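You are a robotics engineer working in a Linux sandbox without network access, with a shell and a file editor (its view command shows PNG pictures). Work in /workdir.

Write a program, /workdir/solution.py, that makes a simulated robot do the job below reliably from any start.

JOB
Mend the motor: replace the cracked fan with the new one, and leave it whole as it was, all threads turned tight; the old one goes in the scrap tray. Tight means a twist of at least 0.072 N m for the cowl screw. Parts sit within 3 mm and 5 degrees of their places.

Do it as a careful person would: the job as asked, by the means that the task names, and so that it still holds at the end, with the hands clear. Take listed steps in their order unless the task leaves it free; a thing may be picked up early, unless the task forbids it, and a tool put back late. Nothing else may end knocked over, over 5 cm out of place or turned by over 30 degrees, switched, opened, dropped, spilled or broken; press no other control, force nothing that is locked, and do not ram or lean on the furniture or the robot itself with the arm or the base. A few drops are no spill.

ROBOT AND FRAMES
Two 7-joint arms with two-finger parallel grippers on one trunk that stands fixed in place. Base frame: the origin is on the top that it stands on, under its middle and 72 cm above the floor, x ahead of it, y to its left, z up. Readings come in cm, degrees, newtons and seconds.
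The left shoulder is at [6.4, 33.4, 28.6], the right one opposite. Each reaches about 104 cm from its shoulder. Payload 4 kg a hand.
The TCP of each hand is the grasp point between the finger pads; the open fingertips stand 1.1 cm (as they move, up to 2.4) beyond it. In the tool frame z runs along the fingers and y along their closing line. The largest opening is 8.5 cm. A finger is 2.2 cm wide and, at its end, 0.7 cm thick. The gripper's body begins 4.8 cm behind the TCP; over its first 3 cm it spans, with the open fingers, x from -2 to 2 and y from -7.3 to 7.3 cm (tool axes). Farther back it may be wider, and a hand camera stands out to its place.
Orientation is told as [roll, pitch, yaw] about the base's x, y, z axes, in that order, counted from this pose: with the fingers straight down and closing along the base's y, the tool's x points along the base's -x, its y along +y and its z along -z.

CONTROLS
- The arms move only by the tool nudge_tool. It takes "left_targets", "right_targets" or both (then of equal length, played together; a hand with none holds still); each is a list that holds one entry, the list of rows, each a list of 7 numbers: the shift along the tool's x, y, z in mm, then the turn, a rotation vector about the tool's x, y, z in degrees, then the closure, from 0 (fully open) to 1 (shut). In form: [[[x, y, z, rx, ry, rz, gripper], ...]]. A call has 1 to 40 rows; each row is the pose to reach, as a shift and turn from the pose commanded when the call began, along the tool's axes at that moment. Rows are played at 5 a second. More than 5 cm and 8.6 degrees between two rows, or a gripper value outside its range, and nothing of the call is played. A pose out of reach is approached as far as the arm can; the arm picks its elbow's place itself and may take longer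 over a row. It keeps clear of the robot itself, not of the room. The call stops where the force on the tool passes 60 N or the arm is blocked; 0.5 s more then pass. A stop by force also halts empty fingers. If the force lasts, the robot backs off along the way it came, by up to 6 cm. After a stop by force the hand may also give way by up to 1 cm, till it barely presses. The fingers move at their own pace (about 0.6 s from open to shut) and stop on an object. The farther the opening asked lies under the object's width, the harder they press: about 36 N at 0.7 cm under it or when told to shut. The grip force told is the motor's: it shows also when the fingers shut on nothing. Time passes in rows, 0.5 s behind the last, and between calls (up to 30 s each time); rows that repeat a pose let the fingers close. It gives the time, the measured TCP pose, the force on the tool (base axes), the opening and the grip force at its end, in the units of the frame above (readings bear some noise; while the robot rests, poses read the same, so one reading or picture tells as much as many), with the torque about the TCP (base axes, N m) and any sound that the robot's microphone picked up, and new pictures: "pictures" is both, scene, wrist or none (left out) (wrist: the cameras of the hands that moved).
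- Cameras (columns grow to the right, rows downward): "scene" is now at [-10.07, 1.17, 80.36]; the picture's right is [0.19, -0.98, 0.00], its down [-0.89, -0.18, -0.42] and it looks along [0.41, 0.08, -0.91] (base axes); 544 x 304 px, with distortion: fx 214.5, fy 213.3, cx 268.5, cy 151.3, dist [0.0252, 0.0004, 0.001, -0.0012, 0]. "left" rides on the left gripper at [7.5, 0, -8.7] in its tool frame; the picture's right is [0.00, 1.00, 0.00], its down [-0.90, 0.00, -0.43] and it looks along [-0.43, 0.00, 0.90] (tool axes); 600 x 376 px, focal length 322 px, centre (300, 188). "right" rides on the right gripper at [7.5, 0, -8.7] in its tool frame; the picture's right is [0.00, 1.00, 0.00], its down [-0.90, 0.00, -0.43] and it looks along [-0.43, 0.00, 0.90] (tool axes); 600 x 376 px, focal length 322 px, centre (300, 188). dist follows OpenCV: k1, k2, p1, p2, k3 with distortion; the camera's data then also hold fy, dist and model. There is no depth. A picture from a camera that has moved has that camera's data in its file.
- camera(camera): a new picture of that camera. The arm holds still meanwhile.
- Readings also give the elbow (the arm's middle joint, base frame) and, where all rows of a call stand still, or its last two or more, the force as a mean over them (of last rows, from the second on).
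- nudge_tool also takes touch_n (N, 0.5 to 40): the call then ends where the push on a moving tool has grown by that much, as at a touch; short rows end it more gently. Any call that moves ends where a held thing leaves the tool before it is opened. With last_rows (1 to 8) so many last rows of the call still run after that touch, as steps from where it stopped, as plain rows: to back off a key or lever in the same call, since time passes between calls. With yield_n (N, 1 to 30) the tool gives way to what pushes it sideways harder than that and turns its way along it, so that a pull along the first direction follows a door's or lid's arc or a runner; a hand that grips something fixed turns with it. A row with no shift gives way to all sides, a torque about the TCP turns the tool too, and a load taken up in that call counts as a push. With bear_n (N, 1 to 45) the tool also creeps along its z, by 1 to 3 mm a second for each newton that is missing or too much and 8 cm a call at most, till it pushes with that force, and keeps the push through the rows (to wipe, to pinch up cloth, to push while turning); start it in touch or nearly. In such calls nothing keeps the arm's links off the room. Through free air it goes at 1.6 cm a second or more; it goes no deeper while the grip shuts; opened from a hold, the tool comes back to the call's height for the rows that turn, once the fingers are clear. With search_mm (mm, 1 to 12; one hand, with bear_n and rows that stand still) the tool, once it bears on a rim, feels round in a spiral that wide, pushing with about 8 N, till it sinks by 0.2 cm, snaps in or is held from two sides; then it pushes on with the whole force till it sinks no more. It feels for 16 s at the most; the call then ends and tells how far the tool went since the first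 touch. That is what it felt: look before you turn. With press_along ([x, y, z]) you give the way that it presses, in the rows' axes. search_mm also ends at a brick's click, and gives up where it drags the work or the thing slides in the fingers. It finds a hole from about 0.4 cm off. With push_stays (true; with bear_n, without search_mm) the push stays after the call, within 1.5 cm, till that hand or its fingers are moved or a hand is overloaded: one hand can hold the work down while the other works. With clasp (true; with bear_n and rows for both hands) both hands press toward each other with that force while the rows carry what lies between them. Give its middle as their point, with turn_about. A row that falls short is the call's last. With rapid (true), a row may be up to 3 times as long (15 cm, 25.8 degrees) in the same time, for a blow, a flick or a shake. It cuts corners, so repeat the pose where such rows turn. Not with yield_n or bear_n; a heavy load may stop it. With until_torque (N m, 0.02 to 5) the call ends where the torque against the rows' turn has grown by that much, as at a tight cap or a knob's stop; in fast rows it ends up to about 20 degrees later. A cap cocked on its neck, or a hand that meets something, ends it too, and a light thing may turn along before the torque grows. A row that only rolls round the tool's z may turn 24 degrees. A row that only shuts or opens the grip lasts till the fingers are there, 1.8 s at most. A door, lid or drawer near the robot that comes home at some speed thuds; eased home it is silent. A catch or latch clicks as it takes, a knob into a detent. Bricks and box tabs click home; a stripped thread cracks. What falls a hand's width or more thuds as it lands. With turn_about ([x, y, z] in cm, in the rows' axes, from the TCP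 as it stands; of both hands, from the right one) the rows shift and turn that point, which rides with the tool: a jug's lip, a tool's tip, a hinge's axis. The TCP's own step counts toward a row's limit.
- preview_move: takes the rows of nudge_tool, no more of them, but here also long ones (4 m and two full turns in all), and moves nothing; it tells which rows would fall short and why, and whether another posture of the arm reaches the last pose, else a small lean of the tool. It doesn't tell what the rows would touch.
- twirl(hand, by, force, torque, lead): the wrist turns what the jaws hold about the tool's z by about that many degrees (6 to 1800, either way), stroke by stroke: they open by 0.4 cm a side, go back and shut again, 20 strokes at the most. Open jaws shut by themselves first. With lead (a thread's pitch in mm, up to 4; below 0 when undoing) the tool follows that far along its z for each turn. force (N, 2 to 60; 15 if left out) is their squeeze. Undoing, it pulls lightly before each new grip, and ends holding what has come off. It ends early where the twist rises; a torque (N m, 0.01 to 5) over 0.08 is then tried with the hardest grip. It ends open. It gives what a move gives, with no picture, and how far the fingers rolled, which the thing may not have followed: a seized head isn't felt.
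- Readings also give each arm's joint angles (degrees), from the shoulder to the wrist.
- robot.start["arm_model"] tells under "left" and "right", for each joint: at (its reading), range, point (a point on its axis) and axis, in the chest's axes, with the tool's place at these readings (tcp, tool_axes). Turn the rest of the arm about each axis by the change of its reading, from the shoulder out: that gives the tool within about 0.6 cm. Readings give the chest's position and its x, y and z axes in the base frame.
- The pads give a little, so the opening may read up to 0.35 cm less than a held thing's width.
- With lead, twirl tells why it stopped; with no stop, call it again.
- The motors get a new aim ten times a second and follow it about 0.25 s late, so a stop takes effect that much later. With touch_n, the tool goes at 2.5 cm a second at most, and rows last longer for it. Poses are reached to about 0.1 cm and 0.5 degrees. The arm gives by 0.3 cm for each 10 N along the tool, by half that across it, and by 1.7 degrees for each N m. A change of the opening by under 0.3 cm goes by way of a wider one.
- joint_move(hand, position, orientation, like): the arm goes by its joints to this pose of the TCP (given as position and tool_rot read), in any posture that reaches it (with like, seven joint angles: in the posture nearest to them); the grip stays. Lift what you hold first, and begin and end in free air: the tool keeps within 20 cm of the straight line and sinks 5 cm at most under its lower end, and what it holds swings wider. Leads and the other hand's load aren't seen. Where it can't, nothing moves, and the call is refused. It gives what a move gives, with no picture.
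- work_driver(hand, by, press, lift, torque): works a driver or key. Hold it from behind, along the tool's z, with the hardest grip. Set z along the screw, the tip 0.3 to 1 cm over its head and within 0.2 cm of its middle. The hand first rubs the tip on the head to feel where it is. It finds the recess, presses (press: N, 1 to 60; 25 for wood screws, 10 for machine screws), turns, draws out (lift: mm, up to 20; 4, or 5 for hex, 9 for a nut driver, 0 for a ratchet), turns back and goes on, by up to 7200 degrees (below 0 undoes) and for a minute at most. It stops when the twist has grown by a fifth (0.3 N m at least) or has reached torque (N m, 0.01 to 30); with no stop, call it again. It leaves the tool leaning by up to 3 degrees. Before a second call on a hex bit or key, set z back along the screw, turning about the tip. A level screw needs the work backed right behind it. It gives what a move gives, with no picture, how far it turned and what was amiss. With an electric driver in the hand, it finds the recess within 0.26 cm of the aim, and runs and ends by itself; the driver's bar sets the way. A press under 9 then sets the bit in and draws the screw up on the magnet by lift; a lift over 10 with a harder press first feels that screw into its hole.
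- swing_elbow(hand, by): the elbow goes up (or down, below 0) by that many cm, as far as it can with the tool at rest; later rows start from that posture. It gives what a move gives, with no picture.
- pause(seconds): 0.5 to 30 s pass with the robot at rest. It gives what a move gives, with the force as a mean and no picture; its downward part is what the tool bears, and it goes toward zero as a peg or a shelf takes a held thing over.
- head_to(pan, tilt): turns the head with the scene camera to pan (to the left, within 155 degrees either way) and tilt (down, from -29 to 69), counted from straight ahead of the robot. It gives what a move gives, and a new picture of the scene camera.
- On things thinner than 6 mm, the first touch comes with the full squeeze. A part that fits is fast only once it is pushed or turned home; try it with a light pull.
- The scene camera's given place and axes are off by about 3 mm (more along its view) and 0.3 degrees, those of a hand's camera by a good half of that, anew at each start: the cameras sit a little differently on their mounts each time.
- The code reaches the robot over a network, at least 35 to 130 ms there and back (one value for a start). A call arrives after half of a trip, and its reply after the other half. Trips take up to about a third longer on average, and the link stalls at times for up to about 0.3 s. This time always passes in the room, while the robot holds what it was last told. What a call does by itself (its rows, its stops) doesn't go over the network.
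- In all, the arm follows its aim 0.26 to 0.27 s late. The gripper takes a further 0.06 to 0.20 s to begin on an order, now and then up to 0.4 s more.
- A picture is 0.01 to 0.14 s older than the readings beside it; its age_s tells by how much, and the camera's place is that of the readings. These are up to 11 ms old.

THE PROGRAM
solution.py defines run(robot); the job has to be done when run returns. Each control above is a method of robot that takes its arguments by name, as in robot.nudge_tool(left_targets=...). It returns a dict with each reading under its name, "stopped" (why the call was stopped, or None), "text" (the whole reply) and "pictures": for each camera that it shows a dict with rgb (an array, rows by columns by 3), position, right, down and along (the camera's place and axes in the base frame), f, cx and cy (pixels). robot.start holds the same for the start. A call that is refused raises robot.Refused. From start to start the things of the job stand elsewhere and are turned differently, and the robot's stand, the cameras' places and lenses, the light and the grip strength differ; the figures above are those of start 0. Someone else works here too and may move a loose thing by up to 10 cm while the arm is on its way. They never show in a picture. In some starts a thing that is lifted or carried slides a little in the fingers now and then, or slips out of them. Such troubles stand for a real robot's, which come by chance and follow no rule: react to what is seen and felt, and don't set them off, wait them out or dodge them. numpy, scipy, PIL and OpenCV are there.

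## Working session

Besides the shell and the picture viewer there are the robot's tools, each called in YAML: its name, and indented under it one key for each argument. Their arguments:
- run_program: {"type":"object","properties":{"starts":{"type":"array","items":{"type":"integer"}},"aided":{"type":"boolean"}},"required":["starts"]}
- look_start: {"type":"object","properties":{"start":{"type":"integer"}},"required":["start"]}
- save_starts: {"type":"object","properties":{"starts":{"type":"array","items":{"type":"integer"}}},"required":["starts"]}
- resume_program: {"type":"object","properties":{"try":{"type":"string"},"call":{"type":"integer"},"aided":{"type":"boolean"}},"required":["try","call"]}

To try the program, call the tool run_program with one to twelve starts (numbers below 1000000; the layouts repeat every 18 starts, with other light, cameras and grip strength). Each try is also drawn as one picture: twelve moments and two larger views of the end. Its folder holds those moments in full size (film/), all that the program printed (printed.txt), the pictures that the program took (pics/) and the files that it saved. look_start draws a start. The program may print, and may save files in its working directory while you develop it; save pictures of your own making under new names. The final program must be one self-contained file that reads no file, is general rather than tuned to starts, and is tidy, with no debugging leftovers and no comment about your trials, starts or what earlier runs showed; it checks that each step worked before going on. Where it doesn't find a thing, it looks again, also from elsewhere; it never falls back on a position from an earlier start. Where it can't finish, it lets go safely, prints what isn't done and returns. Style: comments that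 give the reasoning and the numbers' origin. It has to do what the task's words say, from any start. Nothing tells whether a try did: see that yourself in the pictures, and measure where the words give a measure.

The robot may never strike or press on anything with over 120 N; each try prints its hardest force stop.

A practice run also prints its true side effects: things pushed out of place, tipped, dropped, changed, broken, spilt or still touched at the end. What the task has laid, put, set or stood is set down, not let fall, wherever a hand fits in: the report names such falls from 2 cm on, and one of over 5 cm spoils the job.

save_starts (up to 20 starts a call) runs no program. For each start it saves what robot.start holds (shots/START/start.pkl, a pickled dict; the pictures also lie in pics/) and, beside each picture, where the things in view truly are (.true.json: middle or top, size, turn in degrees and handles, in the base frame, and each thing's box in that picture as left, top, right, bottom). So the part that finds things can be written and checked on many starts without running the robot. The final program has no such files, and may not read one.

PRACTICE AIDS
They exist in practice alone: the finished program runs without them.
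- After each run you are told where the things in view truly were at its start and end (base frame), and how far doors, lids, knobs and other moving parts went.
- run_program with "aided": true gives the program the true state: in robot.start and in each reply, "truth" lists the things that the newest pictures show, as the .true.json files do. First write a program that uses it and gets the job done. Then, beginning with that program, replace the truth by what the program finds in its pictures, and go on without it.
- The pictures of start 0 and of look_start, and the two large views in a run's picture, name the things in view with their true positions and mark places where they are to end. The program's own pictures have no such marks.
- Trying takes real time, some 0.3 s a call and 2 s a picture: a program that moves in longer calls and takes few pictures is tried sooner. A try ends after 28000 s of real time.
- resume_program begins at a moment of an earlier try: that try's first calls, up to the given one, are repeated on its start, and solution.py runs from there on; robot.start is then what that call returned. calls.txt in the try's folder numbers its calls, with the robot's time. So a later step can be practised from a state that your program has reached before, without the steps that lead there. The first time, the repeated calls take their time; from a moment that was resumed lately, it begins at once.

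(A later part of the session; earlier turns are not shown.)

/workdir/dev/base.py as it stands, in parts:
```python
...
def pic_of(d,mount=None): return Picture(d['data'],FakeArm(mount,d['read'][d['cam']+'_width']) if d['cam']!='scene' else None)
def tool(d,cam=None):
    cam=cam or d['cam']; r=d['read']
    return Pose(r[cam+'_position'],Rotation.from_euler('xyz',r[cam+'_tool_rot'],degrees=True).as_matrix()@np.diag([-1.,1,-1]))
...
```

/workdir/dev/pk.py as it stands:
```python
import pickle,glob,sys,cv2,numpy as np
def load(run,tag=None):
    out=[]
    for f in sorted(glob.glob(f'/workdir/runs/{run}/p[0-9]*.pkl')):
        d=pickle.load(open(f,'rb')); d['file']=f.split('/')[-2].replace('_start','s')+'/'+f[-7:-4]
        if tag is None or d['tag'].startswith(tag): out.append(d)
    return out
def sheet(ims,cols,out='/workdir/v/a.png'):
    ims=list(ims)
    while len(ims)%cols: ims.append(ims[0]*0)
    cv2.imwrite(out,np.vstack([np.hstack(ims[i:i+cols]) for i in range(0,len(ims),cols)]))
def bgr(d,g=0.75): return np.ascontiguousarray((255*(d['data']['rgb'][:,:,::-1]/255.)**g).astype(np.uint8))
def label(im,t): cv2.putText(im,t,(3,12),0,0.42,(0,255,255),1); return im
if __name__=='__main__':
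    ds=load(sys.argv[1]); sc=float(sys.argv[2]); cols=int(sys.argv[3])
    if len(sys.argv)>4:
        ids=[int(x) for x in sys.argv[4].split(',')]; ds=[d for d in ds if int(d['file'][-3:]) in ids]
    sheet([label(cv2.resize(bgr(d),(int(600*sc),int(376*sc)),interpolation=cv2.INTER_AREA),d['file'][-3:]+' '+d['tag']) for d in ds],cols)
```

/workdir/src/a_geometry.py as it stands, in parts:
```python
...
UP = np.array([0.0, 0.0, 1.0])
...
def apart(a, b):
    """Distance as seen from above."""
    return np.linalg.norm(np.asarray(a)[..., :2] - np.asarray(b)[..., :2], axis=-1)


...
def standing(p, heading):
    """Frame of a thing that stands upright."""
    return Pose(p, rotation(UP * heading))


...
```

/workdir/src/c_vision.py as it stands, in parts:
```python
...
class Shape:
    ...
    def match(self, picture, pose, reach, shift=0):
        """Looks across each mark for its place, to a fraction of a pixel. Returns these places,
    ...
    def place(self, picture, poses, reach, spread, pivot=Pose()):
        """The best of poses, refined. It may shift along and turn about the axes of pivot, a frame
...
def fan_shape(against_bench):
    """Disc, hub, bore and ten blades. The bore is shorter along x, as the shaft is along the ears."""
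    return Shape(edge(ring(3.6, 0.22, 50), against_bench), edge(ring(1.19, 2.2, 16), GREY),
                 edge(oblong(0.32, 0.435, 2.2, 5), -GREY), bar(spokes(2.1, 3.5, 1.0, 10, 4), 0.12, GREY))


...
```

run_program:
  starts: [212,213,214,215,216,217,218,219,220,221,222,223]
  aided: true

```text
start 212: the program ran to its end; ended at 523 s after 159 calls; force stops 0; side effects: none; picture: runs/051_start212/film.png
truly, at the start (base frame, cm): new fan middle [45.3, 63.2, 1.1], turned 22.0 degrees; fan cowl middle [26.2, 44.5, 14.7], turned -135.0 degrees; cowl screw middle [30.3, 48.6, 12.5], turned -135.0 degrees; cracked fan middle [26.2, 44.5, 14.0], turned -135.0 degrees; scrap tray top [59.8, 38.1, 0.4], turned 130.0 degrees; leaflet middle [36.2, 15.2, 13.3], turned -127.0 degrees; electric cross screwdriver middle [12.1, 20.4, 15.9], turned -135.0 degrees; scrap tray middle [59.8, 38.1, 2.0], turned -140.0 degrees
truly, at the end (base frame, cm): new fan middle [45.3, 63.2, 1.1], turned 22.0 degrees; fan cowl middle [13.7, 29.5, 4.6], turned -152.0 degrees; cowl screw middle [28.6, 34.2, 0.4], turned -43.0 degrees; cowl screw middle [30.8, 31.3, 0.4], turned 110.0 degrees; cracked fan middle [26.2, 44.5, 14.0], turned -135.0 degrees; scrap tray top [59.8, 38.1, 0.4], turned 130.0 degrees; electric cross screwdriver middle [12.0, 20.2, 15.9], turned -135.0 degrees; leaflet middle [36.2, 15.2, 13.3], turned -127.0 degrees; electric cross screwdriver shaft middle [12.0, 20.5, 5.5], turned to 8784.9 degrees (shut 0.0, open 360.0); scrap tray middle [59.8, 38.1, 2.0], turned -140.0 degrees
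truly, parts that move: electric cross screwdriver shaft turns from 0 (shut) to 360 (open) degrees: -0 at the start, -0 to 8784.9 on the way, 8784.9 at the end; way bar (green end pushed in: it drives in; red: o slides from -5 (shut) to 5 (open) mm: -5 at the start, -5 to -5 on the way, -5 at the end
DROP cowl from [18.5 26.5 25. ] rel motor [-18.2  -7.3  25. ]
The cowl slipped out of the fingers; picking it up again.
  TRUE ([13.7, 29.5, 4.6], 90) | est [18.5 26.5  2.3] 0 [([30.8, 31.3, 0.4], 76)]
Stopped: the cowl is nowhere to be seen. Not done: take the cowl off; put the cracked fan in the scrap tray; fit the new fan; put the cowl back; tighten the cowl screws and put the driver back

start 213: the program ran to its end; ended at 533 s after 198 calls; force stops 0; side effects: none; picture: runs/051_start213/film.png
truly, at the start (base frame, cm): new fan middle [34.1, 58.6, 1.1], turned 75.0 degrees; fan cowl middle [26.2, 44.5, 14.7], turned -135.0 degrees; cowl screw middle [30.3, 48.6, 12.5], turned -135.0 degrees; cracked fan middle [26.2, 44.5, 14.0], turned -135.0 degrees; scrap tray top [57.7, 56.5, 0.4], turned 106.0 degrees; leaflet middle [39.8, 12.7, 13.3], turned -140.0 degrees; electric cross screwdriver middle [12.1, 20.4, 15.9], turned -135.0 degrees
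truly, at the end (base frame, cm): new fan middle [34.1, 58.6, 1.1], turned 75.0 degrees; fan cowl middle [11.7, 20.1, 21.9], turned -150.0 degrees; cracked fan middle [55.8, 55.6, 1.5], turned -131.0 degrees; scrap tray top [57.7, 56.5, 0.4], turned 106.0 degrees; leaflet middle [39.8, 12.7, 13.3], turned -140.0 degrees; electric cross screwdriver middle [11.9, 20.3, 15.9], turned -135.0 degrees
truly, parts that move: electric cross screwdriver shaft turns from 0 (shut) to 360 (open) degrees: -0 at the start, -0 to 8361.4 on the way, 8361.4 at the end; way bar (green end pushed in: it drives in; red: o slides from -5 (shut) to 5 (open) mm: -5 at the start, -5 to -5 on the way, -5 at the end
DROP cracked fan from [49.6 53.4  6.7] rel motor [ 22.9 -10.3   6.7]
The cracked fan slipped out of the fingers; picking it up again.
  TRUE ([46.8, 52.5, 1.1], 0) | est [46.8 52.4  1.2] 1 []
DROP cracked fan from [57.5 56.4  6.6] rel motor [ 30.6 -13.7   6.6]
The cracked fan slipped out of the fingers; picking it up again.
  TRUE ([55.8, 55.6, 1.5], 0) | est [57.5 56.4  1.1] 0 []
Stopped: the cracked fan is nowhere to be seen. Not done: put the cracked fan in the scrap tray; fit the new fan; put the cowl back; tighten the cowl screws and put the driver back

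start 214: the program ran to its end; ended at 574 s after 156 calls; force stops 0; side effects: none; picture: runs/051_start214/film.png
truly, at the start (base frame, cm): new fan middle [40.1, 55.5, 1.1], turned 122.0 degrees; fan cowl middle [26.2, 44.5, 14.7], turned -135.0 degrees; cracked fan middle [26.2, 44.5, 14.0], turned -135.0 degrees; scrap tray top [58.6, 41.9, 0.4], turned 111.0 degrees; leaflet middle [41.5, 11.5, 13.3], turned -130.0 degrees; electric cross screwdriver middle [12.1, 20.4, 15.9], turned -135.0 degrees; scrap tray middle [58.6, 41.9, 2.0], turned -159.0 degrees
truly, at the end (base frame, cm): new fan middle [40.1, 55.5, 1.1], turned 122.0 degrees; fan cowl middle [11.9, 20.0, 21.9], turned -149.0 degrees; cracked fan middle [26.2, 44.5, 14.0], turned -135.0 degrees; scrap tray top [58.6, 41.9, 0.4], turned 111.0 degrees; electric cross screwdriver middle [12.1, 20.2, 15.9], turned -135.0 degrees
truly, parts that move: electric cross screwdriver shaft turns from 0 (shut) to 360 (open) degrees: -0 at the start, -0 to 8526.5 on the way, 8526.5 at the end; way bar (green end pushed in: it drives in; red: o slides from -5 (shut) to 5 (open) mm: -5 at the start, -5 to -5 on the way, -5 at the end
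DROP cowl from [12.2 20.1 23.9] rel motor [-27.2  -7.4  23.9]
The cowl slipped out of the fingers; picking it up again.
  TRUE ([11.9, 20.0, 21.9], 2) | est [12.2 20.1  2.3] 0 []
Stopped: the cowl is nowhere to be seen. Not done: take the cowl off; put the cracked fan in the scrap tray; fit the new fan; put the cowl back; tighten the cowl screws and put the driver back

start 215: the program ran to its end; ended at 533 s after 151 calls; force stops 0; side effects: none; picture: runs/051_start215/film.png
truly, at the start (base frame, cm): new fan middle [33.4, 59.2, 1.1], turned -62.0 degrees; fan cowl middle [26.2, 44.5, 14.7], turned -135.0 degrees; cowl screw middle [30.3, 48.6, 12.5], turned -135.0 degrees; cracked fan middle [26.2, 44.5, 14.0], turned -135.0 degrees; scrap tray top [59.4, 42.6, 0.4], turned 142.0 degrees; leaflet middle [41.2, 9.3, 13.3], turned -148.0 degrees; electric cross screwdriver middle [12.1, 20.4, 15.9], turned -135.0 degrees; scrap tray middle [59.4, 42.6, 2.0], turned -128.0 degrees
truly, at the end (base frame, cm): fan cowl middle [19.0, 31.4, 2.3], turned 47.0 degrees; cracked fan middle [26.2, 44.5, 14.0], turned -135.0 degrees; scrap tray top [59.4, 42.6, 0.4], turned 142.0 degrees; electric cross screwdriver middle [12.0, 20.1, 15.9], turned -136.0 degrees; way bar (green end pushed in: it drives in; red: o middle [12.3, 19.9, 10.8], slid to -0.5 (shut -0.5, open 0.5); leaflet middle [41.2, 9.3, 13.3], turned -148.0 degrees; electric cross screwdriver shaft middle [12.0, 20.5, 5.5], turned to 8483.9 degrees (shut 0.0, open 360.0)
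truly, parts that move: electric cross screwdriver shaft turns from 0 (shut) to 360 (open) degrees: -0 at the start, -0 to 8483.9 on the way, 8483.9 at the end; way bar (green end pushed in: it drives in; red: o slides from -5 (shut) to 5 (open) mm: -5 at the start, -5 to -5 on the way, -5 at the end
DROP cowl from [20.2 32.2 19.5] rel motor [-12.9  -4.4  19.5]
The cowl slipped out of the fingers; picking it up again.
  TRUE ([19.0, 31.4, 2.3], 180) | est [20.2 32.3  2.3] 0 [([18.5, 25.0, 0.4], 75), ([17.5, 29.6, 0.4], 75)]
Stopped: the cowl is nowhere to be seen. Not done: take the cowl off; put the cracked fan in the scrap tray; fit the new fan; put the cowl back; tighten the cowl screws and put the driver back

start 216: the program ran to its end; ended at 859 s after 273 calls; force stops 0; side effects: none; picture: runs/051_start216/film.png
truly, at the start (base frame, cm): new fan middle [25.9, 0.1, 1.1], turned -24.0 degrees; fan cowl middle [37.5, 12.0, 14.7], turned 45.0 degrees; cowl screw middle [33.4, 7.9, 12.5], turned 45.0 degrees; cowl screw middle [41.6, 16.1, 12.5], turned 45.0 degrees; cracked fan middle [37.5, 12.0, 14.0], turned 45.0 degrees; scrap tray top [10.1, 13.0, 0.4], turned -26.0 degrees; electric cross screwdriver middle [51.5, 36.2, 15.9], turned 45.0 degrees; way bar (green end pushed in: it drives in; red: o middle [51.2, 36.5, 10.8], slid to -0.5 (shut -0.5, open 0.5); leaflet middle [34.4, 47.5, 13.3], turned 34.0 degrees; electric cross screwdriver shaft middle [51.6, 36.1, 5.5], turned to -0.0 degrees (shut 0.0, open 360.0); scrap tray middle [10.1, 13.0, 2.0], turned 64.0 degrees
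truly, at the end (base frame, cm): new fan middle [37.5, 12.0, 14.0], turned 45.0 degrees; fan cowl middle [49.5, 21.3, 2.3], turned -163.0 degrees; cowl screw middle [25.7, 6.3, 0.4], turned 110.0 degrees; cracked fan middle [10.4, 13.2, 1.5], turned 0.0 degrees; scrap tray top [10.1, 13.0, 0.4], turned -26.0 degrees; scrap tray middle [10.1, 13.0, 2.0], turned 64.0 degrees
truly, parts that move: way bar (green end pushed in: it drives in; red: o slides from -5 (shut) to 5 (open) mm: -5 at the start, -5 to -5 on the way, -5 at the end; electric cross screwdriver shaft turns from 0 (shut) to 360 (open) degrees: -0 at the start, -0 to 8848.9 on the way, 8848.9 at the end
DROP cracked fan from [10.5 13.1 12.6] rel motor [-18.3  19.7  12.6]
The cracked fan slipped out of the fingers; picking it up again.
  TRUE ([10.2, 13.2, 1.5], 0) | est [10.2 13.2  1.6] 0 []
DROP cracked fan from [10.5 13.  19.1] rel motor [-18.4  19.7  19.1]
The cracked fan slipped out of the fingers; picking it up again.
  TRUE ([11.1, 13.4, 1.5], 0) | est [11.1 13.4  1.6] 0 []
DROP cowl from [37.7 12.9 19.6] rel motor [ 0.8  0.4 19.6]
The cowl slipped out of the fingers; picking it up again.
  TRUE ([49.5, 21.3, 2.3], 178) | est [37.7 12.9  2.3] 0 [([25.7, 6.3, 0.4], 76)]
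Stopped: the cowl is nowhere to be seen. Not done: put the cowl back; tighten the cowl screws and put the driver back

start 217: the program ran to its end; ended at 527 s after 148 calls; force stops 0; side effects: none; picture: runs/051_start217/film.png
truly, at the start (base frame, cm): new fan middle [40.1, 57.3, 1.1], turned 104.0 degrees; fan cowl middle [26.2, 44.5, 14.7], turned -135.0 degrees; cowl screw middle [30.3, 48.6, 12.5], turned -135.0 degrees; cracked fan middle [26.2, 44.5, 14.0], turned -135.0 degrees; scrap tray top [60.6, 42.3, 0.4], turned 131.0 degrees; leaflet middle [43.3, 2.2, 13.3], turned -146.0 degrees; electric cross screwdriver middle [12.1, 20.4, 15.9], turned -135.0 degrees; scrap tray middle [60.6, 42.3, 2.0], turned -139.0 degrees
truly, at the end (base frame, cm): new fan middle [40.1, 57.3, 1.1], turned 104.0 degrees; fan cowl middle [19.7, 35.6, 2.3], turned 99.0 degrees; cowl screw middle [20.3, 27.2, 0.4], turned -125.0 degrees; cracked fan middle [26.2, 44.5, 14.0], turned -135.0 degrees; electric cross screwdriver middle [12.1, 20.3, 15.9], turned -135.0 degrees; way bar (green end pushed in: it drives in; red: o middle [12.4, 20.0, 10.8], slid to -0.5 (shut -0.5, open 0.5); leaflet middle [43.3, 2.2, 13.3], turned -146.0 degrees
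truly, parts that move: electric cross screwdriver shaft turns from 0 (shut) to 360 (open) degrees: -0 at the start, -0 to 8963 on the way, 8963 at the end; way bar (green end pushed in: it drives in; red: o slides from -5 (shut) to 5 (open) mm: -5 at the start, -5 to -5 on the way, -5 at the end
DROP cowl from [20.2 32.6 19.6] rel motor [-12.7  -4.2  19.6]
The cowl slipped out of the fingers; picking it up again.
  TRUE ([19.7, 35.6, 2.3], 180) | est [20.2 32.6  2.3] 0 [([20.3, 27.2, 0.4], 76)]
Stopped: the cowl is nowhere to be seen. Not done: take the cowl off; put the cracked fan in the scrap tray; fit the new fan; put the cowl back; tighten the cowl screws and put the driver back

start 218: the program ran to its end; ended at 919 s after 533 calls; force stops 0; side effects: none; picture: runs/051_start218/film.png
truly, at the start (base frame, cm): new fan middle [29.5, 10.0, 1.1], turned 110.0 degrees; fan cowl middle [44.5, 19.1, 14.7], turned 45.0 degrees; cowl screw middle [40.4, 15.0, 12.5], turned 45.0 degrees; cowl screw middle [48.6, 23.2, 12.5], turned 45.0 degrees; cracked fan middle [44.5, 19.1, 14.0], turned 45.0 degrees; scrap tray top [11.9, 12.6, 0.4], turned -40.0 degrees; leaflet middle [30.4, 51.1, 13.3], turned 22.0 degrees; electric cross screwdriver middle [58.6, 43.2, 15.9], turned 45.0 degrees; way bar (green end pushed in: it drives in; red: o middle [58.3, 43.5, 10.8], slid to -0.5 (shut -0.5, open 0.5); scrap tray middle [11.9, 12.6, 2.0], turned 50.0 degrees
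truly, at the end (base frame, cm): new fan middle [44.6, 19.1, 14.0], turned -135.0 degrees; fan cowl middle [44.5, 19.1, 14.7], turned 45.0 degrees; cowl screw middle [51.6, 22.3, 1.7], turned -57.0 degrees; cracked fan middle [12.0, 12.8, 1.5], turned 30.0 degrees; scrap tray top [11.9, 12.6, 0.4], turned -40.0 degrees; electric cross screwdriver middle [58.6, 43.0, 15.9], turned 45.0 degrees; way bar (green end pushed in: it drives in; red: o middle [58.3, 43.4, 10.9], slid to -0.5 (shut -0.5, open 0.5); leaflet middle [30.4, 51.1, 13.3], turned 22.0 degrees
truly, parts that move: way bar (green end pushed in: it drives in; red: o slides from -5 (shut) to 5 (open) mm: -5 at the start, -5 to 5 on the way, -5 at the end; electric cross screwdriver shaft turns from 0 (shut) to 360 (open) degrees: -0 at the start, -0 to 8873.2 on the way, 8873.2 at the end
DROP cowl from [46.5 22.3 20. ] rel motor [ 3.6  0.9 20. ]
The cowl slipped out of the fingers; picking it up again.
  TRUE ([43.9, 19.1, 14.9], 3) | est [43.9 19.1 15. ] 3 [([36.4, 12.8, 0.4], 76), ([51.6, 22.3, 1.7], 180)]
DROP cracked fan from [26.8 15.6  9.7] rel motor [-15.1  10.1   9.7]
The cracked fan slipped out of the fingers; picking it up again.
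  TRUE ([28.6, 15.5, 1.7], 11) | est [28.6 15.5  1.8] 10 []
The cracked fan slipped out of the fingers; picking it up again.
  TRUE ([28.9, 16.0, 1.7], 10) | est [28.9 16.   1.8] 10 []
DROP cracked fan from [12.3 12.6  7.1] rel motor [-27.4  18.2   7.1]
The cracked fan slipped out of the fingers; picking it up again.
  TRUE ([12.9, 14.6, 1.5], 0) | est [13.  14.6  1.6] 1 []
The cracked fan slipped out of the fingers; picking it up again.
  TRUE ([12.8, 14.7, 1.5], 0) | est [12.8 14.7  1.6] 1 []
DROP new fan from [34.7 13.2 19.6] rel motor [-11.2   2.8  19.6]
The new fan slipped out of the fingers; picking it up again.
  TRUE ([34.3, 11.1, 1.6], 8) | est [34.4 11.   1.8] 9 []
Trying again, as a cowl screw is missing.
Stopped: a cowl screw is missing. Not done: tighten the cowl screws and put the driver back

start 219: the program ran to its end; ended at 934 s after 392 calls; force stops 0; side effects: none; picture: runs/051_start219/film.png
truly, at the start (base frame, cm): new fan middle [41.8, 64.3, 1.1], turned -39.0 degrees; fan cowl middle [26.2, 44.5, 14.7], turned -135.0 degrees; cracked fan middle [26.2, 44.5, 14.0], turned -135.0 degrees; scrap tray top [52.0, 39.0, 0.4], turned 99.0 degrees; leaflet middle [33.5, -0.5, 13.3], turned -132.0 degrees; electric cross screwdriver middle [12.1, 20.4, 15.9], turned -135.0 degrees; scrap tray middle [52.0, 39.0, 2.0], turned -171.0 degrees
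truly, at the end (base frame, cm): new fan middle [26.2, 44.6, 14.0], turned 45.0 degrees; fan cowl middle [26.1, 44.5, 14.7], turned -135.0 degrees; cowl screw middle [30.3, 48.6, 12.5], turned -128.0 degrees; cracked fan middle [51.6, 39.1, 1.5], turned -134.0 degrees; scrap tray top [52.0, 39.0, 0.4], turned 99.0 degrees; electric cross screwdriver middle [12.1, 20.2, 15.9], turned -135.0 degrees; way bar (green end pushed in: it drives in; red: o middle [12.4, 20.0, 10.8], slid to -0.5 (shut -0.5, open 0.5); scrap tray middle [52.0, 39.0, 2.0], turned -171.0 degrees; leaflet middle [33.5, -0.5, 13.3], turned -132.0 degrees
truly, parts that move: electric cross screwdriver shaft turns from 0 (shut) to 360 (open) degrees: -0 at the start, -0 to 8818.3 on the way, 4011.3 at the end; way bar (green end pushed in: it drives in; red: o slides from -5 (shut) to 5 (open) mm: -5 at the start, -5 to 5 on the way, -5 at the end
DROP cowl from [24.1 40.9 19.5] rel motor [-4.  -1.1 19.5]
The cowl slipped out of the fingers; picking it up again.
  TRUE ([25.6, 44.6, 14.9], 3) | est [25.6 44.6 15. ] 3 [([29.6, 48.9, 13.1], 1), ([21.8, 40.5, 13.0], 52)]
DROP cracked fan from [40.4 41.5 17.5] rel motor [  7.9 -12.3  17.5]
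The cracked fan slipped out of the fingers; picking it up again.
  TRUE ([35.0, 33.0, 1.1], 0) | est [34.9 33.1  1.2] 1 []
DROP cracked fan from [51.5 39.   6. ] rel motor [ 14.1 -21.8   6. ]
The cracked fan slipped out of the fingers; picking it up again.
  TRUE ([51.1, 38.7, 1.5], 0) | est [54.3 23.4 17.6] 46 []
DROP new fan from [36.  56.9 13.6] rel motor [15.7  1.8 13.6]
The new fan slipped out of the fingers; picking it up again.
  TRUE ([36.2, 57.2, 1.1], 0) | est [36.2 57.3  1.3] 1 []
The motor is mended, and the cracked fan is in the scrap tray.

start 220: the program ran to its end; ended at 275 s after 102 calls; force stops 0; side effects: ret screw0 on the floor; picture: runs/051_start220/film.png
truly, at the start (base frame, cm): new fan middle [42.3, -13.2, 1.1], turned 28.0 degrees; fan cowl middle [23.3, 2.1, 14.7], turned 135.0 degrees; cowl screw middle [27.4, -2.0, 12.5], turned 135.0 degrees; cracked fan middle [23.3, 2.1, 14.0], turned 135.0 degrees; scrap tray top [16.4, -22.9, 0.4], turned 48.0 degrees
truly, at the end (base frame, cm): new fan middle [42.3, -13.2, 1.1], turned 28.0 degrees; fan cowl middle [10.8, 21.7, 3.0], turned 35.0 degrees; cowl screw middle [5.2, 12.7, 0.4], turned -148.0 degrees; cracked fan middle [23.3, 2.1, 14.0], turned 135.0 degrees; scrap tray top [16.4, -22.9, 0.4], turned 48.0 degrees; electric cross screwdriver middle [-1.0, 16.3, 15.9], turned 135.0 degrees; way bar (green end pushed in: it drives in; red: o middle [-1.2, 15.9, 10.8], slid to -0.5 (shut -0.5, open 0.5); electric cross screwdriver shaft middle [-0.7, 16.3, 5.5], turned to 8730.0 degrees (shut 0.0, open 360.0)
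truly, parts that move: electric cross screwdriver shaft turns from 0 (shut) to 360 (open) degrees: -0 at the start, -0 to 8730 on the way, 8730 at the end; way bar (green end pushed in: it drives in; red: o slides from -5 (shut) to 5 (open) mm: -5 at the start, -5 to -5 on the way, -5 at the end
DROP cowl from [17.1  5.7 19.6] rel motor [ 6.9  2.  19.6]
The cowl slipped out of the fingers; picking it up again.
  TRUE ([10.8, 21.7, 3.0], 9) | est [10.8 21.7  3.1] 8 [([5.2, 12.7, 0.4], 76)]
Trying again, as the left arm doesn't get there.
Stopped: the left arm doesn't get there. Not done: take the cowl off; put the cracked fan in the scrap tray; fit the new fan; put the cowl back; tighten the cowl screws and put the driver back

start 221: the program ran to its end; ended at 613 s after 232 calls; force stops 0; side effects: none; picture: runs/051_start221/film.png
truly, at the start (base frame, cm): new fan middle [41.9, 52.1, 1.1], turned -25.0 degrees; fan cowl middle [26.2, 44.5, 14.7], turned -135.0 degrees; cracked fan middle [26.2, 44.5, 14.0], turned -135.0 degrees; scrap tray top [56.0, 42.2, 0.4], turned 162.0 degrees; leaflet middle [42.0, 3.4, 13.3], turned -145.0 degrees; electric cross screwdriver middle [12.1, 20.4, 15.9], turned -135.0 degrees; scrap tray middle [56.0, 42.2, 2.0], turned -108.0 degrees
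truly, at the end (base frame, cm): new fan middle [49.6, 49.6, 2.3], turned -171.0 degrees; fan cowl middle [12.1, 20.8, 21.9], turned -135.0 degrees; cracked fan middle [55.8, 42.2, 1.5], turned -150.0 degrees; scrap tray top [56.0, 42.2, 0.4], turned 162.0 degrees; leaflet middle [42.0, 3.4, 13.3], turned -145.0 degrees; electric cross screwdriver middle [12.1, 20.7, 15.9], turned -135.0 degrees; scrap tray middle [56.0, 42.2, 2.0], turned -108.0 degrees
truly, parts that move: electric cross screwdriver shaft turns from 0 (shut) to 360 (open) degrees: -0 at the start, -0 to 8361.3 on the way, 8361.3 at the end; way bar (green end pushed in: it drives in; red: o slides from -5 (shut) to 5 (open) mm: -5 at the start, -5 to -5 on the way, -5 at the end
DROP cracked fan from [42.6 43.3 15.4] rel motor [ 10.6 -12.5  15.4]
The cracked fan slipped out of the fingers; picking it up again.
  TRUE ([42.2, 43.5, 1.1], 0) | est [42.3 43.5  1.1] 0 []
DROP cracked fan from [47.8 43.   6.6] rel motor [ 14.1 -16.3   6.6]
The cracked fan slipped out of the fingers; picking it up again.
  TRUE ([45.6, 43.2, 1.1], 0) | est [45.6 43.2  1.1] 0 []
DROP new fan from [34.  48.4 19.7] rel motor [ 8.2 -2.8 19.7]
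The new fan slipped out of the fingers; picking it up again.
  TRUE ([49.6, 49.6, 2.3], 138) | est [29.6 41.3  7. ] 74 []
Trying again, as the left arm was stopped (stopped in row 10 (left hand): the force on the tool changed by as much as was asked; the commanded pose now lies on the row's line, as far along as the tool
Stopped: the new fan can't be gripped. Not done: fit the new fan; put the cowl back; tighten the cowl screws and put the driver back

start 222: the program ran to its end; ended at 589 s after 302 calls; force stops 0; side effects: none; picture: runs/051_start222/film.png
truly, at the start (base frame, cm): new fan middle [38.8, 56.8, 1.1], turned -25.0 degrees; fan cowl middle [26.2, 44.5, 14.7], turned -135.0 degrees; cowl screw middle [30.3, 48.6, 12.5], turned -135.0 degrees; cracked fan middle [26.2, 44.5, 14.0], turned -135.0 degrees; scrap tray top [56.7, 45.2, 0.4], turned 148.0 degrees; leaflet middle [38.8, 14.1, 13.3], turned -128.0 degrees; electric cross screwdriver middle [12.1, 20.4, 15.9], turned -135.0 degrees
truly, at the end (base frame, cm): new fan middle [26.2, 44.6, 14.0], turned 45.0 degrees; fan cowl middle [26.1, 44.6, 14.7], turned -135.0 degrees; cowl screw middle [30.3, 48.6, 12.5], turned -62.0 degrees; cracked fan middle [56.1, 45.2, 1.5], turned -165.0 degrees; scrap tray top [56.7, 45.2, 0.4], turned 148.0 degrees; electric cross screwdriver middle [12.2, 20.5, 15.9], turned -135.0 degrees; leaflet middle [38.8, 14.1, 13.3], turned -128.0 degrees; way bar (green end pushed in: it drives in; red: o middle [12.5, 20.1, 10.8], slid to -0.5 (shut -0.5, open 0.5); scrap tray middle [56.7, 45.2, 2.0], turned -122.0 degrees
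truly, parts that move: electric cross screwdriver shaft turns from 0 (shut) to 360 (open) degrees: -0 at the start, -0 to 8310.1 on the way, 3568.5 at the end; way bar (green end pushed in: it drives in; red: o slides from -5 (shut) to 5 (open) mm: -5 at the start, -5 to 5 on the way, -5 at the end
DROP cowl from [24.1 41.  19.5] rel motor [-3.9 -1.1 19.5]
The cowl slipped out of the fingers; picking it up again.
  TRUE ([25.5, 43.2, 15.7], 7) | est [25.5 43.2 15.6] 6 [([29.7, 47.6, 14.1], 7), ([21.5, 39.2, 12.9], 7)]
DROP cracked fan from [36.9 44.8 19.6] rel motor [ 7.8 -7.4 19.6]
The cracked fan slipped out of the fingers; picking it up again.
  TRUE ([42.4, 52.2, 1.7], 10) | est [42.4 52.2  1.8] 10 []
DROP new fan from [37.7 56.  12.2] rel motor [16.2 -0.1 12.2]
The new fan slipped out of the fingers; picking it up again.
  TRUE ([38.8, 56.9, 1.1], 0) | est [38.7 56.9  1.2] 0 []
The motor is mended, and the cracked fan is in the scrap tray.

start 223: the program ran to its end; ended at 509 s after 259 calls; force stops 0; side effects: none; picture: runs/051_start223/film.png
truly, at the start (base frame, cm): new fan middle [25.0, -5.3, 1.1], turned 29.0 degrees; fan cowl middle [37.5, 12.0, 14.7], turned 45.0 degrees; cowl screw middle [33.4, 7.9, 12.5], turned 45.0 degrees; cowl screw middle [41.6, 16.1, 12.5], turned 45.0 degrees; cracked fan middle [37.5, 12.0, 14.0], turned 45.0 degrees; scrap tray top [17.9, 21.3, 0.4], turned -71.0 degrees; electric cross screwdriver middle [51.5, 36.1, 15.9], turned 45.0 degrees; way bar (green end pushed in: it drives in; red: o middle [51.2, 36.5, 10.8], slid to -0.5 (shut -0.5, open 0.5); leaflet middle [36.1, 53.7, 13.3], turned 49.0 degrees; electric cross screwdriver shaft middle [51.6, 36.1, 5.5], turned to -0.0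 degrees (shut 0.0, open 360.0)
truly, at the end (base frame, cm): new fan middle [37.5, 12.1, 14.0], turned 45.0 degrees; fan cowl middle [37.4, 12.0, 14.7], turned 44.0 degrees; cowl screw middle [33.4, 7.9, 12.5], turned -53.0 degrees; cowl screw middle [41.6, 16.1, 12.5], turned -109.0 degrees; cracked fan middle [18.5, 21.4, 1.5], turned 60.0 degrees; scrap tray top [17.9, 21.3, 0.4], turned -71.0 degrees; electric cross screwdriver middle [51.4, 36.0, 15.9], turned 45.0 degrees; scrap tray middle [17.9, 21.3, 2.0], turned 19.0 degrees; electric cross screwdriver shaft middle [51.6, 36.1, 5.5], turned to 3950.9 degrees (shut 0.0, open 360.0)
truly, parts that move: way bar (green end pushed in: it drives in; red: o slides from -5 (shut) to 5 (open) mm: -5 at the start, -5 to 5 on the way, -5 at the end; electric cross screwdriver shaft turns from 0 (shut) to 360 (open) degrees: -0 at the start, -0 to 8666 on the way, 3950.9 at the end
DROP cowl from [51.5 35.8 19.4] rel motor [26.8  6.8 19.4]
DROP cracked fan from [37.4 12.  13.8] rel motor [-0.   0.  13.8]
The cracked fan slipped out of the fingers; picking it up again.
  TRUE ([37.4, 12.0, 14.0], 0) | est [37.4 12.  14.2] 1 []
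The motor is mended, and the cracked fan is in the scrap tray.
```

```bash
cd /workdir; for s in 213 214 219 221 220; do echo "=== $s"; grep -n "fallen\|DROP\|TRUE\|stop:\|Trying" runs/051_start$s/log.txt | cut -c1-150 | head -24; done; grep -h "fallen" runs/051_*/log.txt | grep -v None | sed 's/.*fallen \(.*\) near.*#/\1 /' | sort | tr '\n' ';'
```

```text
=== 213
41:    stop: stopped in row 20 (left hand): the force on the tool changed by as much as was asked; the  [12.01 20.46 19.32] [-0.2 -0.4 -3.4]
55:    stop: stopped in row 8 (left hand): the force on the tool changed by as much as was asked; the c [11.7  20.14 25.72] [ 0.1  0.3 -0.3]
64:DROP cracked fan from [49.6 53.4  6.7] rel motor [ 22.9 -10.3   6.7]
69:    fallen cracked fan near [49.6 53.4]: [46.83 52.39  0.13] h46.3 l[-0.64  0.16] #0.65 (4.9s)
70:  TRUE ([46.8, 52.5, 1.1], 0) | est [46.8 52.4  1.2] 1 []
75:DROP cracked fan from [57.5 56.4  6.6] rel motor [ 30.6 -13.7   6.6]
80:    fallen cracked fan near [57.5 56.4]: None #0.12 (21.4s)
84:    fallen cracked fan near [33.  45.4]: None #0.15 (65.8s)
89:    fallen cracked fan near [26.5 40.4]: None #0.15 (71.4s)
94:    fallen cracked fan near [27.5 51.9]: None #0.16 (64.0s)
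102:    fallen cracked fan near [61.  25.4]: None #0.25 (23.2s)
110:    fallen cracked fan near [45.5 25.9]: None #0.16 (25.1s)
111:  TRUE ([55.8, 55.6, 1.5], 0) | est [57.5 56.4  1.1] 0 []
=== 214
44:    stop: stopped in row 19 (left hand): the force on the tool changed by as much as was asked; the  [12.09 20.57 19.48] [ 0.9 -0.6 -3.1]
56:DROP cowl from [12.2 20.1 23.9] rel motor [-27.2  -7.4  23.9]
61:    fallen cowl near [12.2 20.1]: None #0.15 (40.4s)
67:    fallen cowl near [-5.3 14.1]: None #0.36 (46.0s)
72:    fallen cowl near [25.7 42.6]: None #0.22 (139.1s)
77:    fallen cowl near [ 0.2 15.1]: None #0.17 (40.7s)
82:    fallen cowl near [17.7 24.6]: None #0.15 (39.4s)
89:    fallen cowl near [30.7 38.6]: None #0.24 (129.6s)
95:    fallen cowl near [29.7 28.1]: None #0.32 (41.6s)
101:    fallen cowl near [32.7 43.6]: None #0.25 (121.8s)
103:  TRUE ([11.9, 20.0, 21.9], 2) | est [12.2 20.1  2.3] 0 []
=== 219
41:    stop: stopped in row 12 (left hand): the force on the tool changed by as much as was asked; the  [11.97 20.51 24.87] [-0.4 -0.2 -3.2]
43:    stop: stopped in row 3 (left hand): the force on the tool changed by as much as was asked; the c [12.02 20.53 19.49] [-1.8 -0.8 -3.7]
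53:DROP cowl from [24.1 40.9 19.5] rel motor [-4.  -1.1 19.5]
58:    fallen cowl near [24. 41.]: [25.7  44.59 12.66] h48.7 l[-0.35 -3.44] #0.74 (89.4s)
59:  TRUE ([25.6, 44.6, 14.9], 3) | est [25.6 44.6 15. ] 3 [([29.6, 48.9, 13.1], 1), ([21.8, 40.5, 13.0], 52)]
67:    stop: stopped in row 13 (left hand): the force on the tool changed by as much as was asked; the  [12.04 20.37 25.58] [-0.4  0.3  0.4]
77:DROP cracked fan from [40.4 41.5 17.5] rel motor [  7.9 -12.3  17.5]
82:    fallen cracked fan near [40.4 41.5]: [34.92 33.05  0.11] h152.9 l[-0.68  0.29] #0.85 (4.5s)
83:  TRUE ([35.0, 33.0, 1.1], 0) | est [34.9 33.1  1.2] 1 []
88:DROP cracked fan from [51.5 39.   6. ] rel motor [ 14.1 -21.8   6. ]
93:    fallen cracked fan near [51.5 39. ]: None #0.31 (22.0s)
97:    fallen cracked fan near [33. 44.]: None #0.19 (62.7s)
102:    fallen cracked fan near [26.5 36.5]: None #0.20 (66.9s)
109:    fallen cracked fan near [25. 45.]: None #0.18 (73.9s)
118:    fallen cracked fan near [52.   9.5]: [54.26 22.61 16.85] h102.3 l[-46.03  -0.45] #0.44 (5.0s)
119:  TRUE ([51.1, 38.7, 1.5], 0) | est [54.3 23.4 17.6] 46 []
125:    fallen cracked fan near [54.3 22.6]: None #0.38 (21.5s)
129:    fallen cracked fan near [51.3 38.6]: [51.   38.77  0.56] h50.1 l[0.83 1.63] #0.43 (23.8s)
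137:    stop: stopped in row 8 (left hand): the force on the tool changed by as much as was asked; the c [51.4  39.06  3.85] [ 0.5 -0.3  0. ]
146:DROP new fan from [36.  56.9 13.6] rel motor [15.7  1.8 13.6]
151:    fallen new fan near [36.  56.9]: [36.17 57.27  0.21] h-4.7 l[-0.51  0.08] #0.88 (4.5s)
152:  TRUE ([36.2, 57.2, 1.1], 0) | est [36.2 57.3  1.3] 1 []
159:    stop: stopped in row 16 (left hand): the force on the tool changed by as much as was asked; the  [26.15 44.68 16.7 ] [-0.6 -0.6  0.1]
174:    stop: stopped in row 6 (left hand): the force on the tool changed by as much as was asked; the c [26.06 44.58 18.47] [ 0.   0.3 -0.9]
=== 221
41:    stop: stopped in row 19 (left hand): the force on the tool changed by as much as was asked; the  [11.99 20.55 19.49] [-0.1  0.4 -3. ]
53:    stop: stopped in row 10 (left hand): the force on the tool changed by as much as was asked; the  [11.9  20.6  25.61] [0.1 0.2 0.1]
63:DROP cracked fan from [42.6 43.3 15.4] rel motor [ 10.6 -12.5  15.4]
69:    fallen cracked fan near [42.6 43.3]: [42.26 43.49  0.05] h37.0 l[-0.44  0.02] #0.85 (4.7s)
70:  TRUE ([42.2, 43.5, 1.1], 0) | est [42.3 43.5  1.1] 0 []
76:DROP cracked fan from [47.8 43.   6.6] rel motor [ 14.1 -16.3   6.6]
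81:    fallen cracked fan near [47.8 43. ]: [45.62 43.2   0.03] h38.3 l[-0.26  0.16] #0.72 (4.7s)
82:  TRUE ([45.6, 43.2, 1.1], 0) | est [45.6 43.2  1.1] 0 []
90:    stop: stopped in row 5 (left hand): the force on the tool changed by as much as was asked; the c [55.85 42.2   4.17] [-0.2  0.2  1.6]
99:DROP new fan from [34.  48.4 19.7] rel motor [ 8.2 -2.8 19.7]
104:    fallen new fan near [34.  48.4]: [30.56 41.67  6.65] h66.0 l[ 24.83 -69.19] #0.44 (65.4s)
105:  TRUE ([49.6, 49.6, 2.3], 138) | est [29.6 41.3  7. ] 74 []
106:    stop: stopped in row 10 (left hand): the force on the tool changed by as much as was asked; the  [28.38 40.85 14.6 ] [ 0.6 -1.1  0.9]
107:Trying again, as the left arm was stopped (stopped in row 10 (left hand): the force on the tool changed by as much as was asked; the commanded pos
109:    stop: stopped in row 3 (left hand): the force on the tool changed by as much as was asked; the c [28.34 40.98 14.59] [ 0.  -0.5  4.5]
113:    fallen new fan near [30.6 41.7]: None #0.34 (72.8s)
117:    fallen new fan near [51.1 49.7]: [49.13 49.72  2.99] h118.4 l[ -6.26 -40.16] #0.41 (22.4s)
123:    fallen new fan near [49.1 49.7]: [49.15 49.72  2.94] h-177.7 l[ -6.33 -40.06] #0.43 (23.2s)
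129:    fallen new fan near [49.1 49.7]: [49.16 49.71  2.98] h-138.5 l[ -6.4  -40.28] #0.41 (22.7s)
135:    fallen new fan near [49.2 49.7]: [49.17 49.72  3.  ] h47.5 l[ -6.31 -40.24] #0.42 (23.2s)
=== 220
38:    stop: stopped in row 19 (left hand): the force on the tool changed by as much as was asked; the  [-0.78 16.32 19.46] [-0.1  0.2 -3.6]
49:DROP cowl from [17.1  5.7 19.6] rel motor [ 6.9  2.  19.6]
55:    fallen cowl near [17.1  5.7]: None #0.25 (143.1s)
61:    fallen cowl near [ 2.1 17.7]: [11.02 21.47  0.8 ] h35.0 l[-6.08 -5.73] #0.65 (28.2s)
62:  TRUE ([10.8, 21.7, 3.0], 9) | est [10.8 21.7  3.1] 8 [([5.2, 12.7, 0.4], 76)]
65:Trying again, as the left arm doesn't get there.
cowl 0.61 (89.6s);cowl 0.65 (28.2s);cowl 0.67 (90.9s);cowl 0.74 (89.4s);cracked fan 0.42 (22.3s);cracked fan 0.43 (23.8s);cracked fan 0.44 (22.0s);cracked fan 0.44 (5.0s);cracked fan 0.50 (4.7s);cracked fan 0.50 (78.4s);cracked fan 0.51 (4.9s);cracked fan 0.65 (4.9s);cracked fan 0.72 (4.7s);cracked fan 0.85 (4.5s);cracked fan 0.85 (4.7s);cracked fan 0.86 (4.5s);cracked fan 0.94 (4.4s);cracked fan 0.94 (4.5s);new fan 0.41 (22.4s);new fan 0.41 (22.7s);new fan 0.42 (23.2s);new fan 0.43 (23.2s);new fan 0.44 (65.4s);new fan 0.88 (4.5s);new fan 0.89 (4.3s);new fan 0.95 (4.3s);
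```

```bash
cd /workdir; for s in 213 219 221 214; do grep -B3 "fallen" runs/051_start$s/log.txt | grep "look_down\|fallen" | cut -c1-60 | awk '{printf "%s ", ($1=="fallen") ? "| " : $1}'; echo; done; sed -n 60,75p runs/051_start220/log.txt | cut -c1-250
```

```text
23 24 25 |  28 29 30 |  31 32 33 |  35 36 37 |  39 40 41 |  46 47 48 |  53 54 55 |  
19 20 21 |  28 29 30 |  33 34 35 |  36 37 38 |  40 41 42 |  46 |  52 53 |  55 56 57 |  58 59 60 |  67 68 69 |  
24 25 |  28 29 30 |  37 38 39 |  41 42 43 |  44 45 46 |  48 49 50 |  52 53 54 |  56 57 58 |  
19 20 21 |  23 24 |  26 27 28 |  30 31 32 |  34 35 36 |  40 41 42 |  45 46 47 |  50 51 52 |  
 24 224s l look_down<locate<after_slip<after_slip [ 2.  17.7 28. ] q [134 -22  18 128   7  73  65]
    fallen cowl near [ 2.1 17.7]: [11.02 21.47  0.8 ] h35.0 l[-6.08 -5.73] #0.65 (28.2s)
  TRUE ([10.8, 21.7, 3.0], 9) | est [10.8 21.7  3.1] 8 [([5.2, 12.7, 0.4], 76)]
    !! nudge_tool ['left hand out of reach, approached as far as the arm can: row 10 (row 10: joint 4 at its end (1 is at the shoulder); short by 0.4 cm and 0.0 degrees)']
    !! nudge_tool ['left hand out of reach, approached as far as the arm can: row 1 (row 1: joint 4 at its end (1 is at the shoulder); short by 3.7 cm and 0.0 degrees)']
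Trying again, as the left arm doesn't get there.
    !! nudge_tool ['left hand out of reach, approached as far as the arm can: row 4 (row 4: joint 4 at its end (1 is at the shoulder); short by 0.7 cm and 0.0 degrees)']
    !! nudge_tool ['left hand out of reach, approached as far as the arm can: row 1 (row 1: joint 4 at its end (1 is at the shoulder); short by 3.5 cm and 0.0 degrees)']
n persist
    try: return _persist(self, step)
                ~~~~~~~~^^^^^^^^^^^^
  File "solution.py", line 1522, in persist
    return step()
  File "solution.py", line 1395, in remove_cowl
    picture = self.take(arm, COWL)
  File "solution.py", line 1128, in take
```

```bash
cd /workdir/dev; cat > t30.py <<'EOF'
from pk import *
ims=[]
for a in sys.argv[1:]:
    run,ids=a.split(':'); ids=[int(x) for x in ids.split(',')]
    ims+=[label(cv2.resize(bgr(d),(480,301),interpolation=cv2.INTER_AREA),d['file']) for d in load(run) if int(d['file'][-3:]) in ids]
sheet(ims,3)
EOF
python3 t30.py 051_start213:28,29,30 051_start219:33,34,35 051_start221:37,38,39 051_start221:44,45,46
```

```text
(no output)
```

View /workdir/v/a.png

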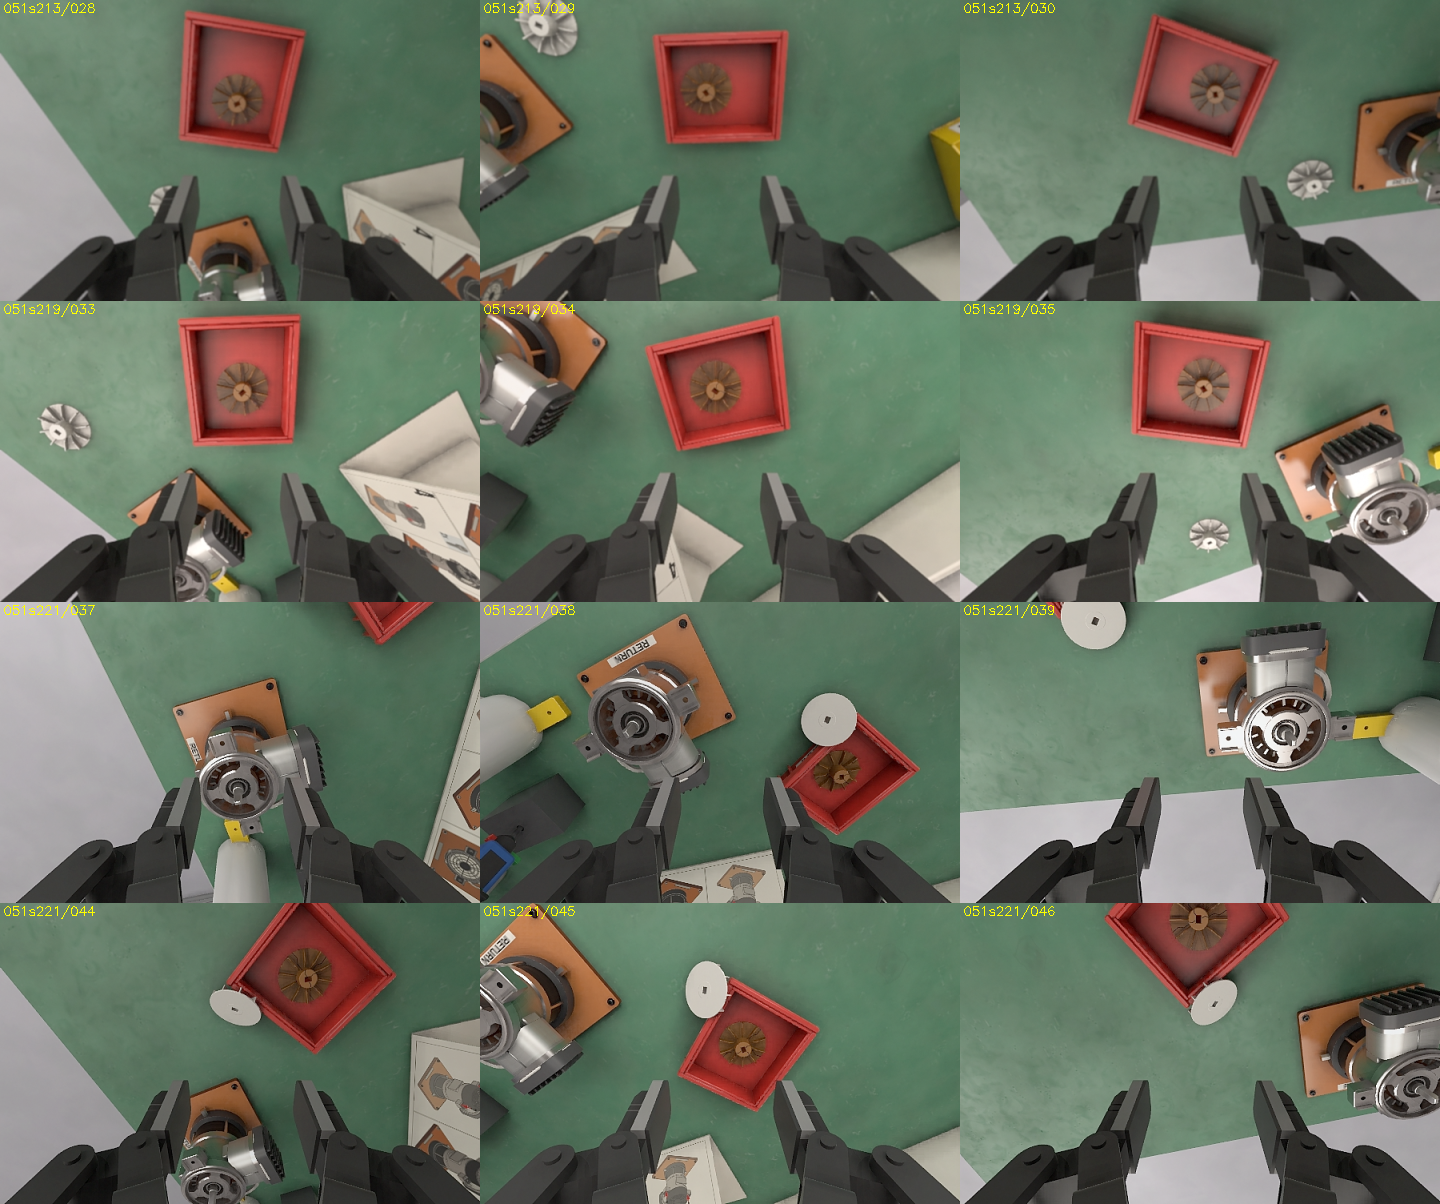

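```bash
cd /workdir/dev; cat > t31.py <<'EOF'
from base import *
import re
# share of the cracked fan's marks for several edge colours, at its true pose, in all situations
COL=[(1,-1,0),(0,0,-1),(0.3,0,-1),(0.5,0,-1),(0.3,0.3,-1),(0.5,-0.3,-0.8),(0.2,-0.2,-1)]
shapes=[fan_shape(c) for c in COL]
rows={}
for run in sorted(os.listdir('/workdir/runs')):
    if not re.match(r'0(44|51)_',run): continue
    for d in load(run):
        if d['cam']=='scene' or 'cracked fan' not in d['where']: continue
        t=[t for t in d['truth'] or [] if t['name']=='cracked fan']
        if not t or t[0].get('tilt',0)>3: continue
        t=t[0]; c=np.array(t['centre']); 
        if apart(c,tool(d).p)>6 or 'cowl' in d['tag'] or d['load'] not in (None,'cracked fan') or 'screws' in d['tag'] or 'driver' in d['tag'] or 'undo' in d['tag']: continue
        if abs(c[2]-14)<.3 and 'scrap' not in d['tag']: continue
        what='held' if d['load'] else 'motor' if c[2]>13 else 'tray' if abs(c[2]-1.5)<.15 else 'bench'
        pic=pic_of(d,d['mount']); pose=standing(c-UP*1.1,t['yaw'])
        rows.setdefault(what,[]).append([s.place(pic,[pose],3,(0.3,0.3,0.3,2,2,3))[1] for s in shapes])
print(COL)
for k,v in rows.items():
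    v=np.array(v); print(k,len(v),'min',v.min(0).round(2),'10%',np.quantile(v,.1,axis=0).round(2),'median',np.median(v,0).round(2))
EOF
python3 t31.py
```

```text
[(1, -1, 0), (0, 0, -1), (0.3, 0, -1), (0.5, 0, -1), (0.3, 0.3, -1), (0.5, -0.3, -0.8), (0.2, -0.2, -1)]
motor 21 min [0.56 0.52 0.53 0.52 0.52 0.52 0.52] 10% [0.69 0.54 0.56 0.59 0.55 0.56 0.55] median [0.83 0.63 0.64 0.67 0.67 0.66 0.63]
held 52 min [0.38 0.38 0.4  0.4  0.4  0.41 0.43] 10% [0.45 0.51 0.48 0.46 0.46 0.45 0.5 ] median [0.55 0.6  0.57 0.56 0.55 0.58 0.6 ]
bench 26 min [0.11 0.11 0.11 0.11 0.1  0.11 0.11] 10% [0.62 0.45 0.54 0.58 0.53 0.57 0.52] median [0.74 0.67 0.71 0.73 0.72 0.73 0.7 ]
tray 58 min [0.29 0.29 0.29 0.29 0.29 0.29 0.29] 10% [0.34 0.38 0.34 0.34 0.34 0.34 0.36] median [0.5  0.54 0.51 0.5  0.5  0.51 0.53]
```

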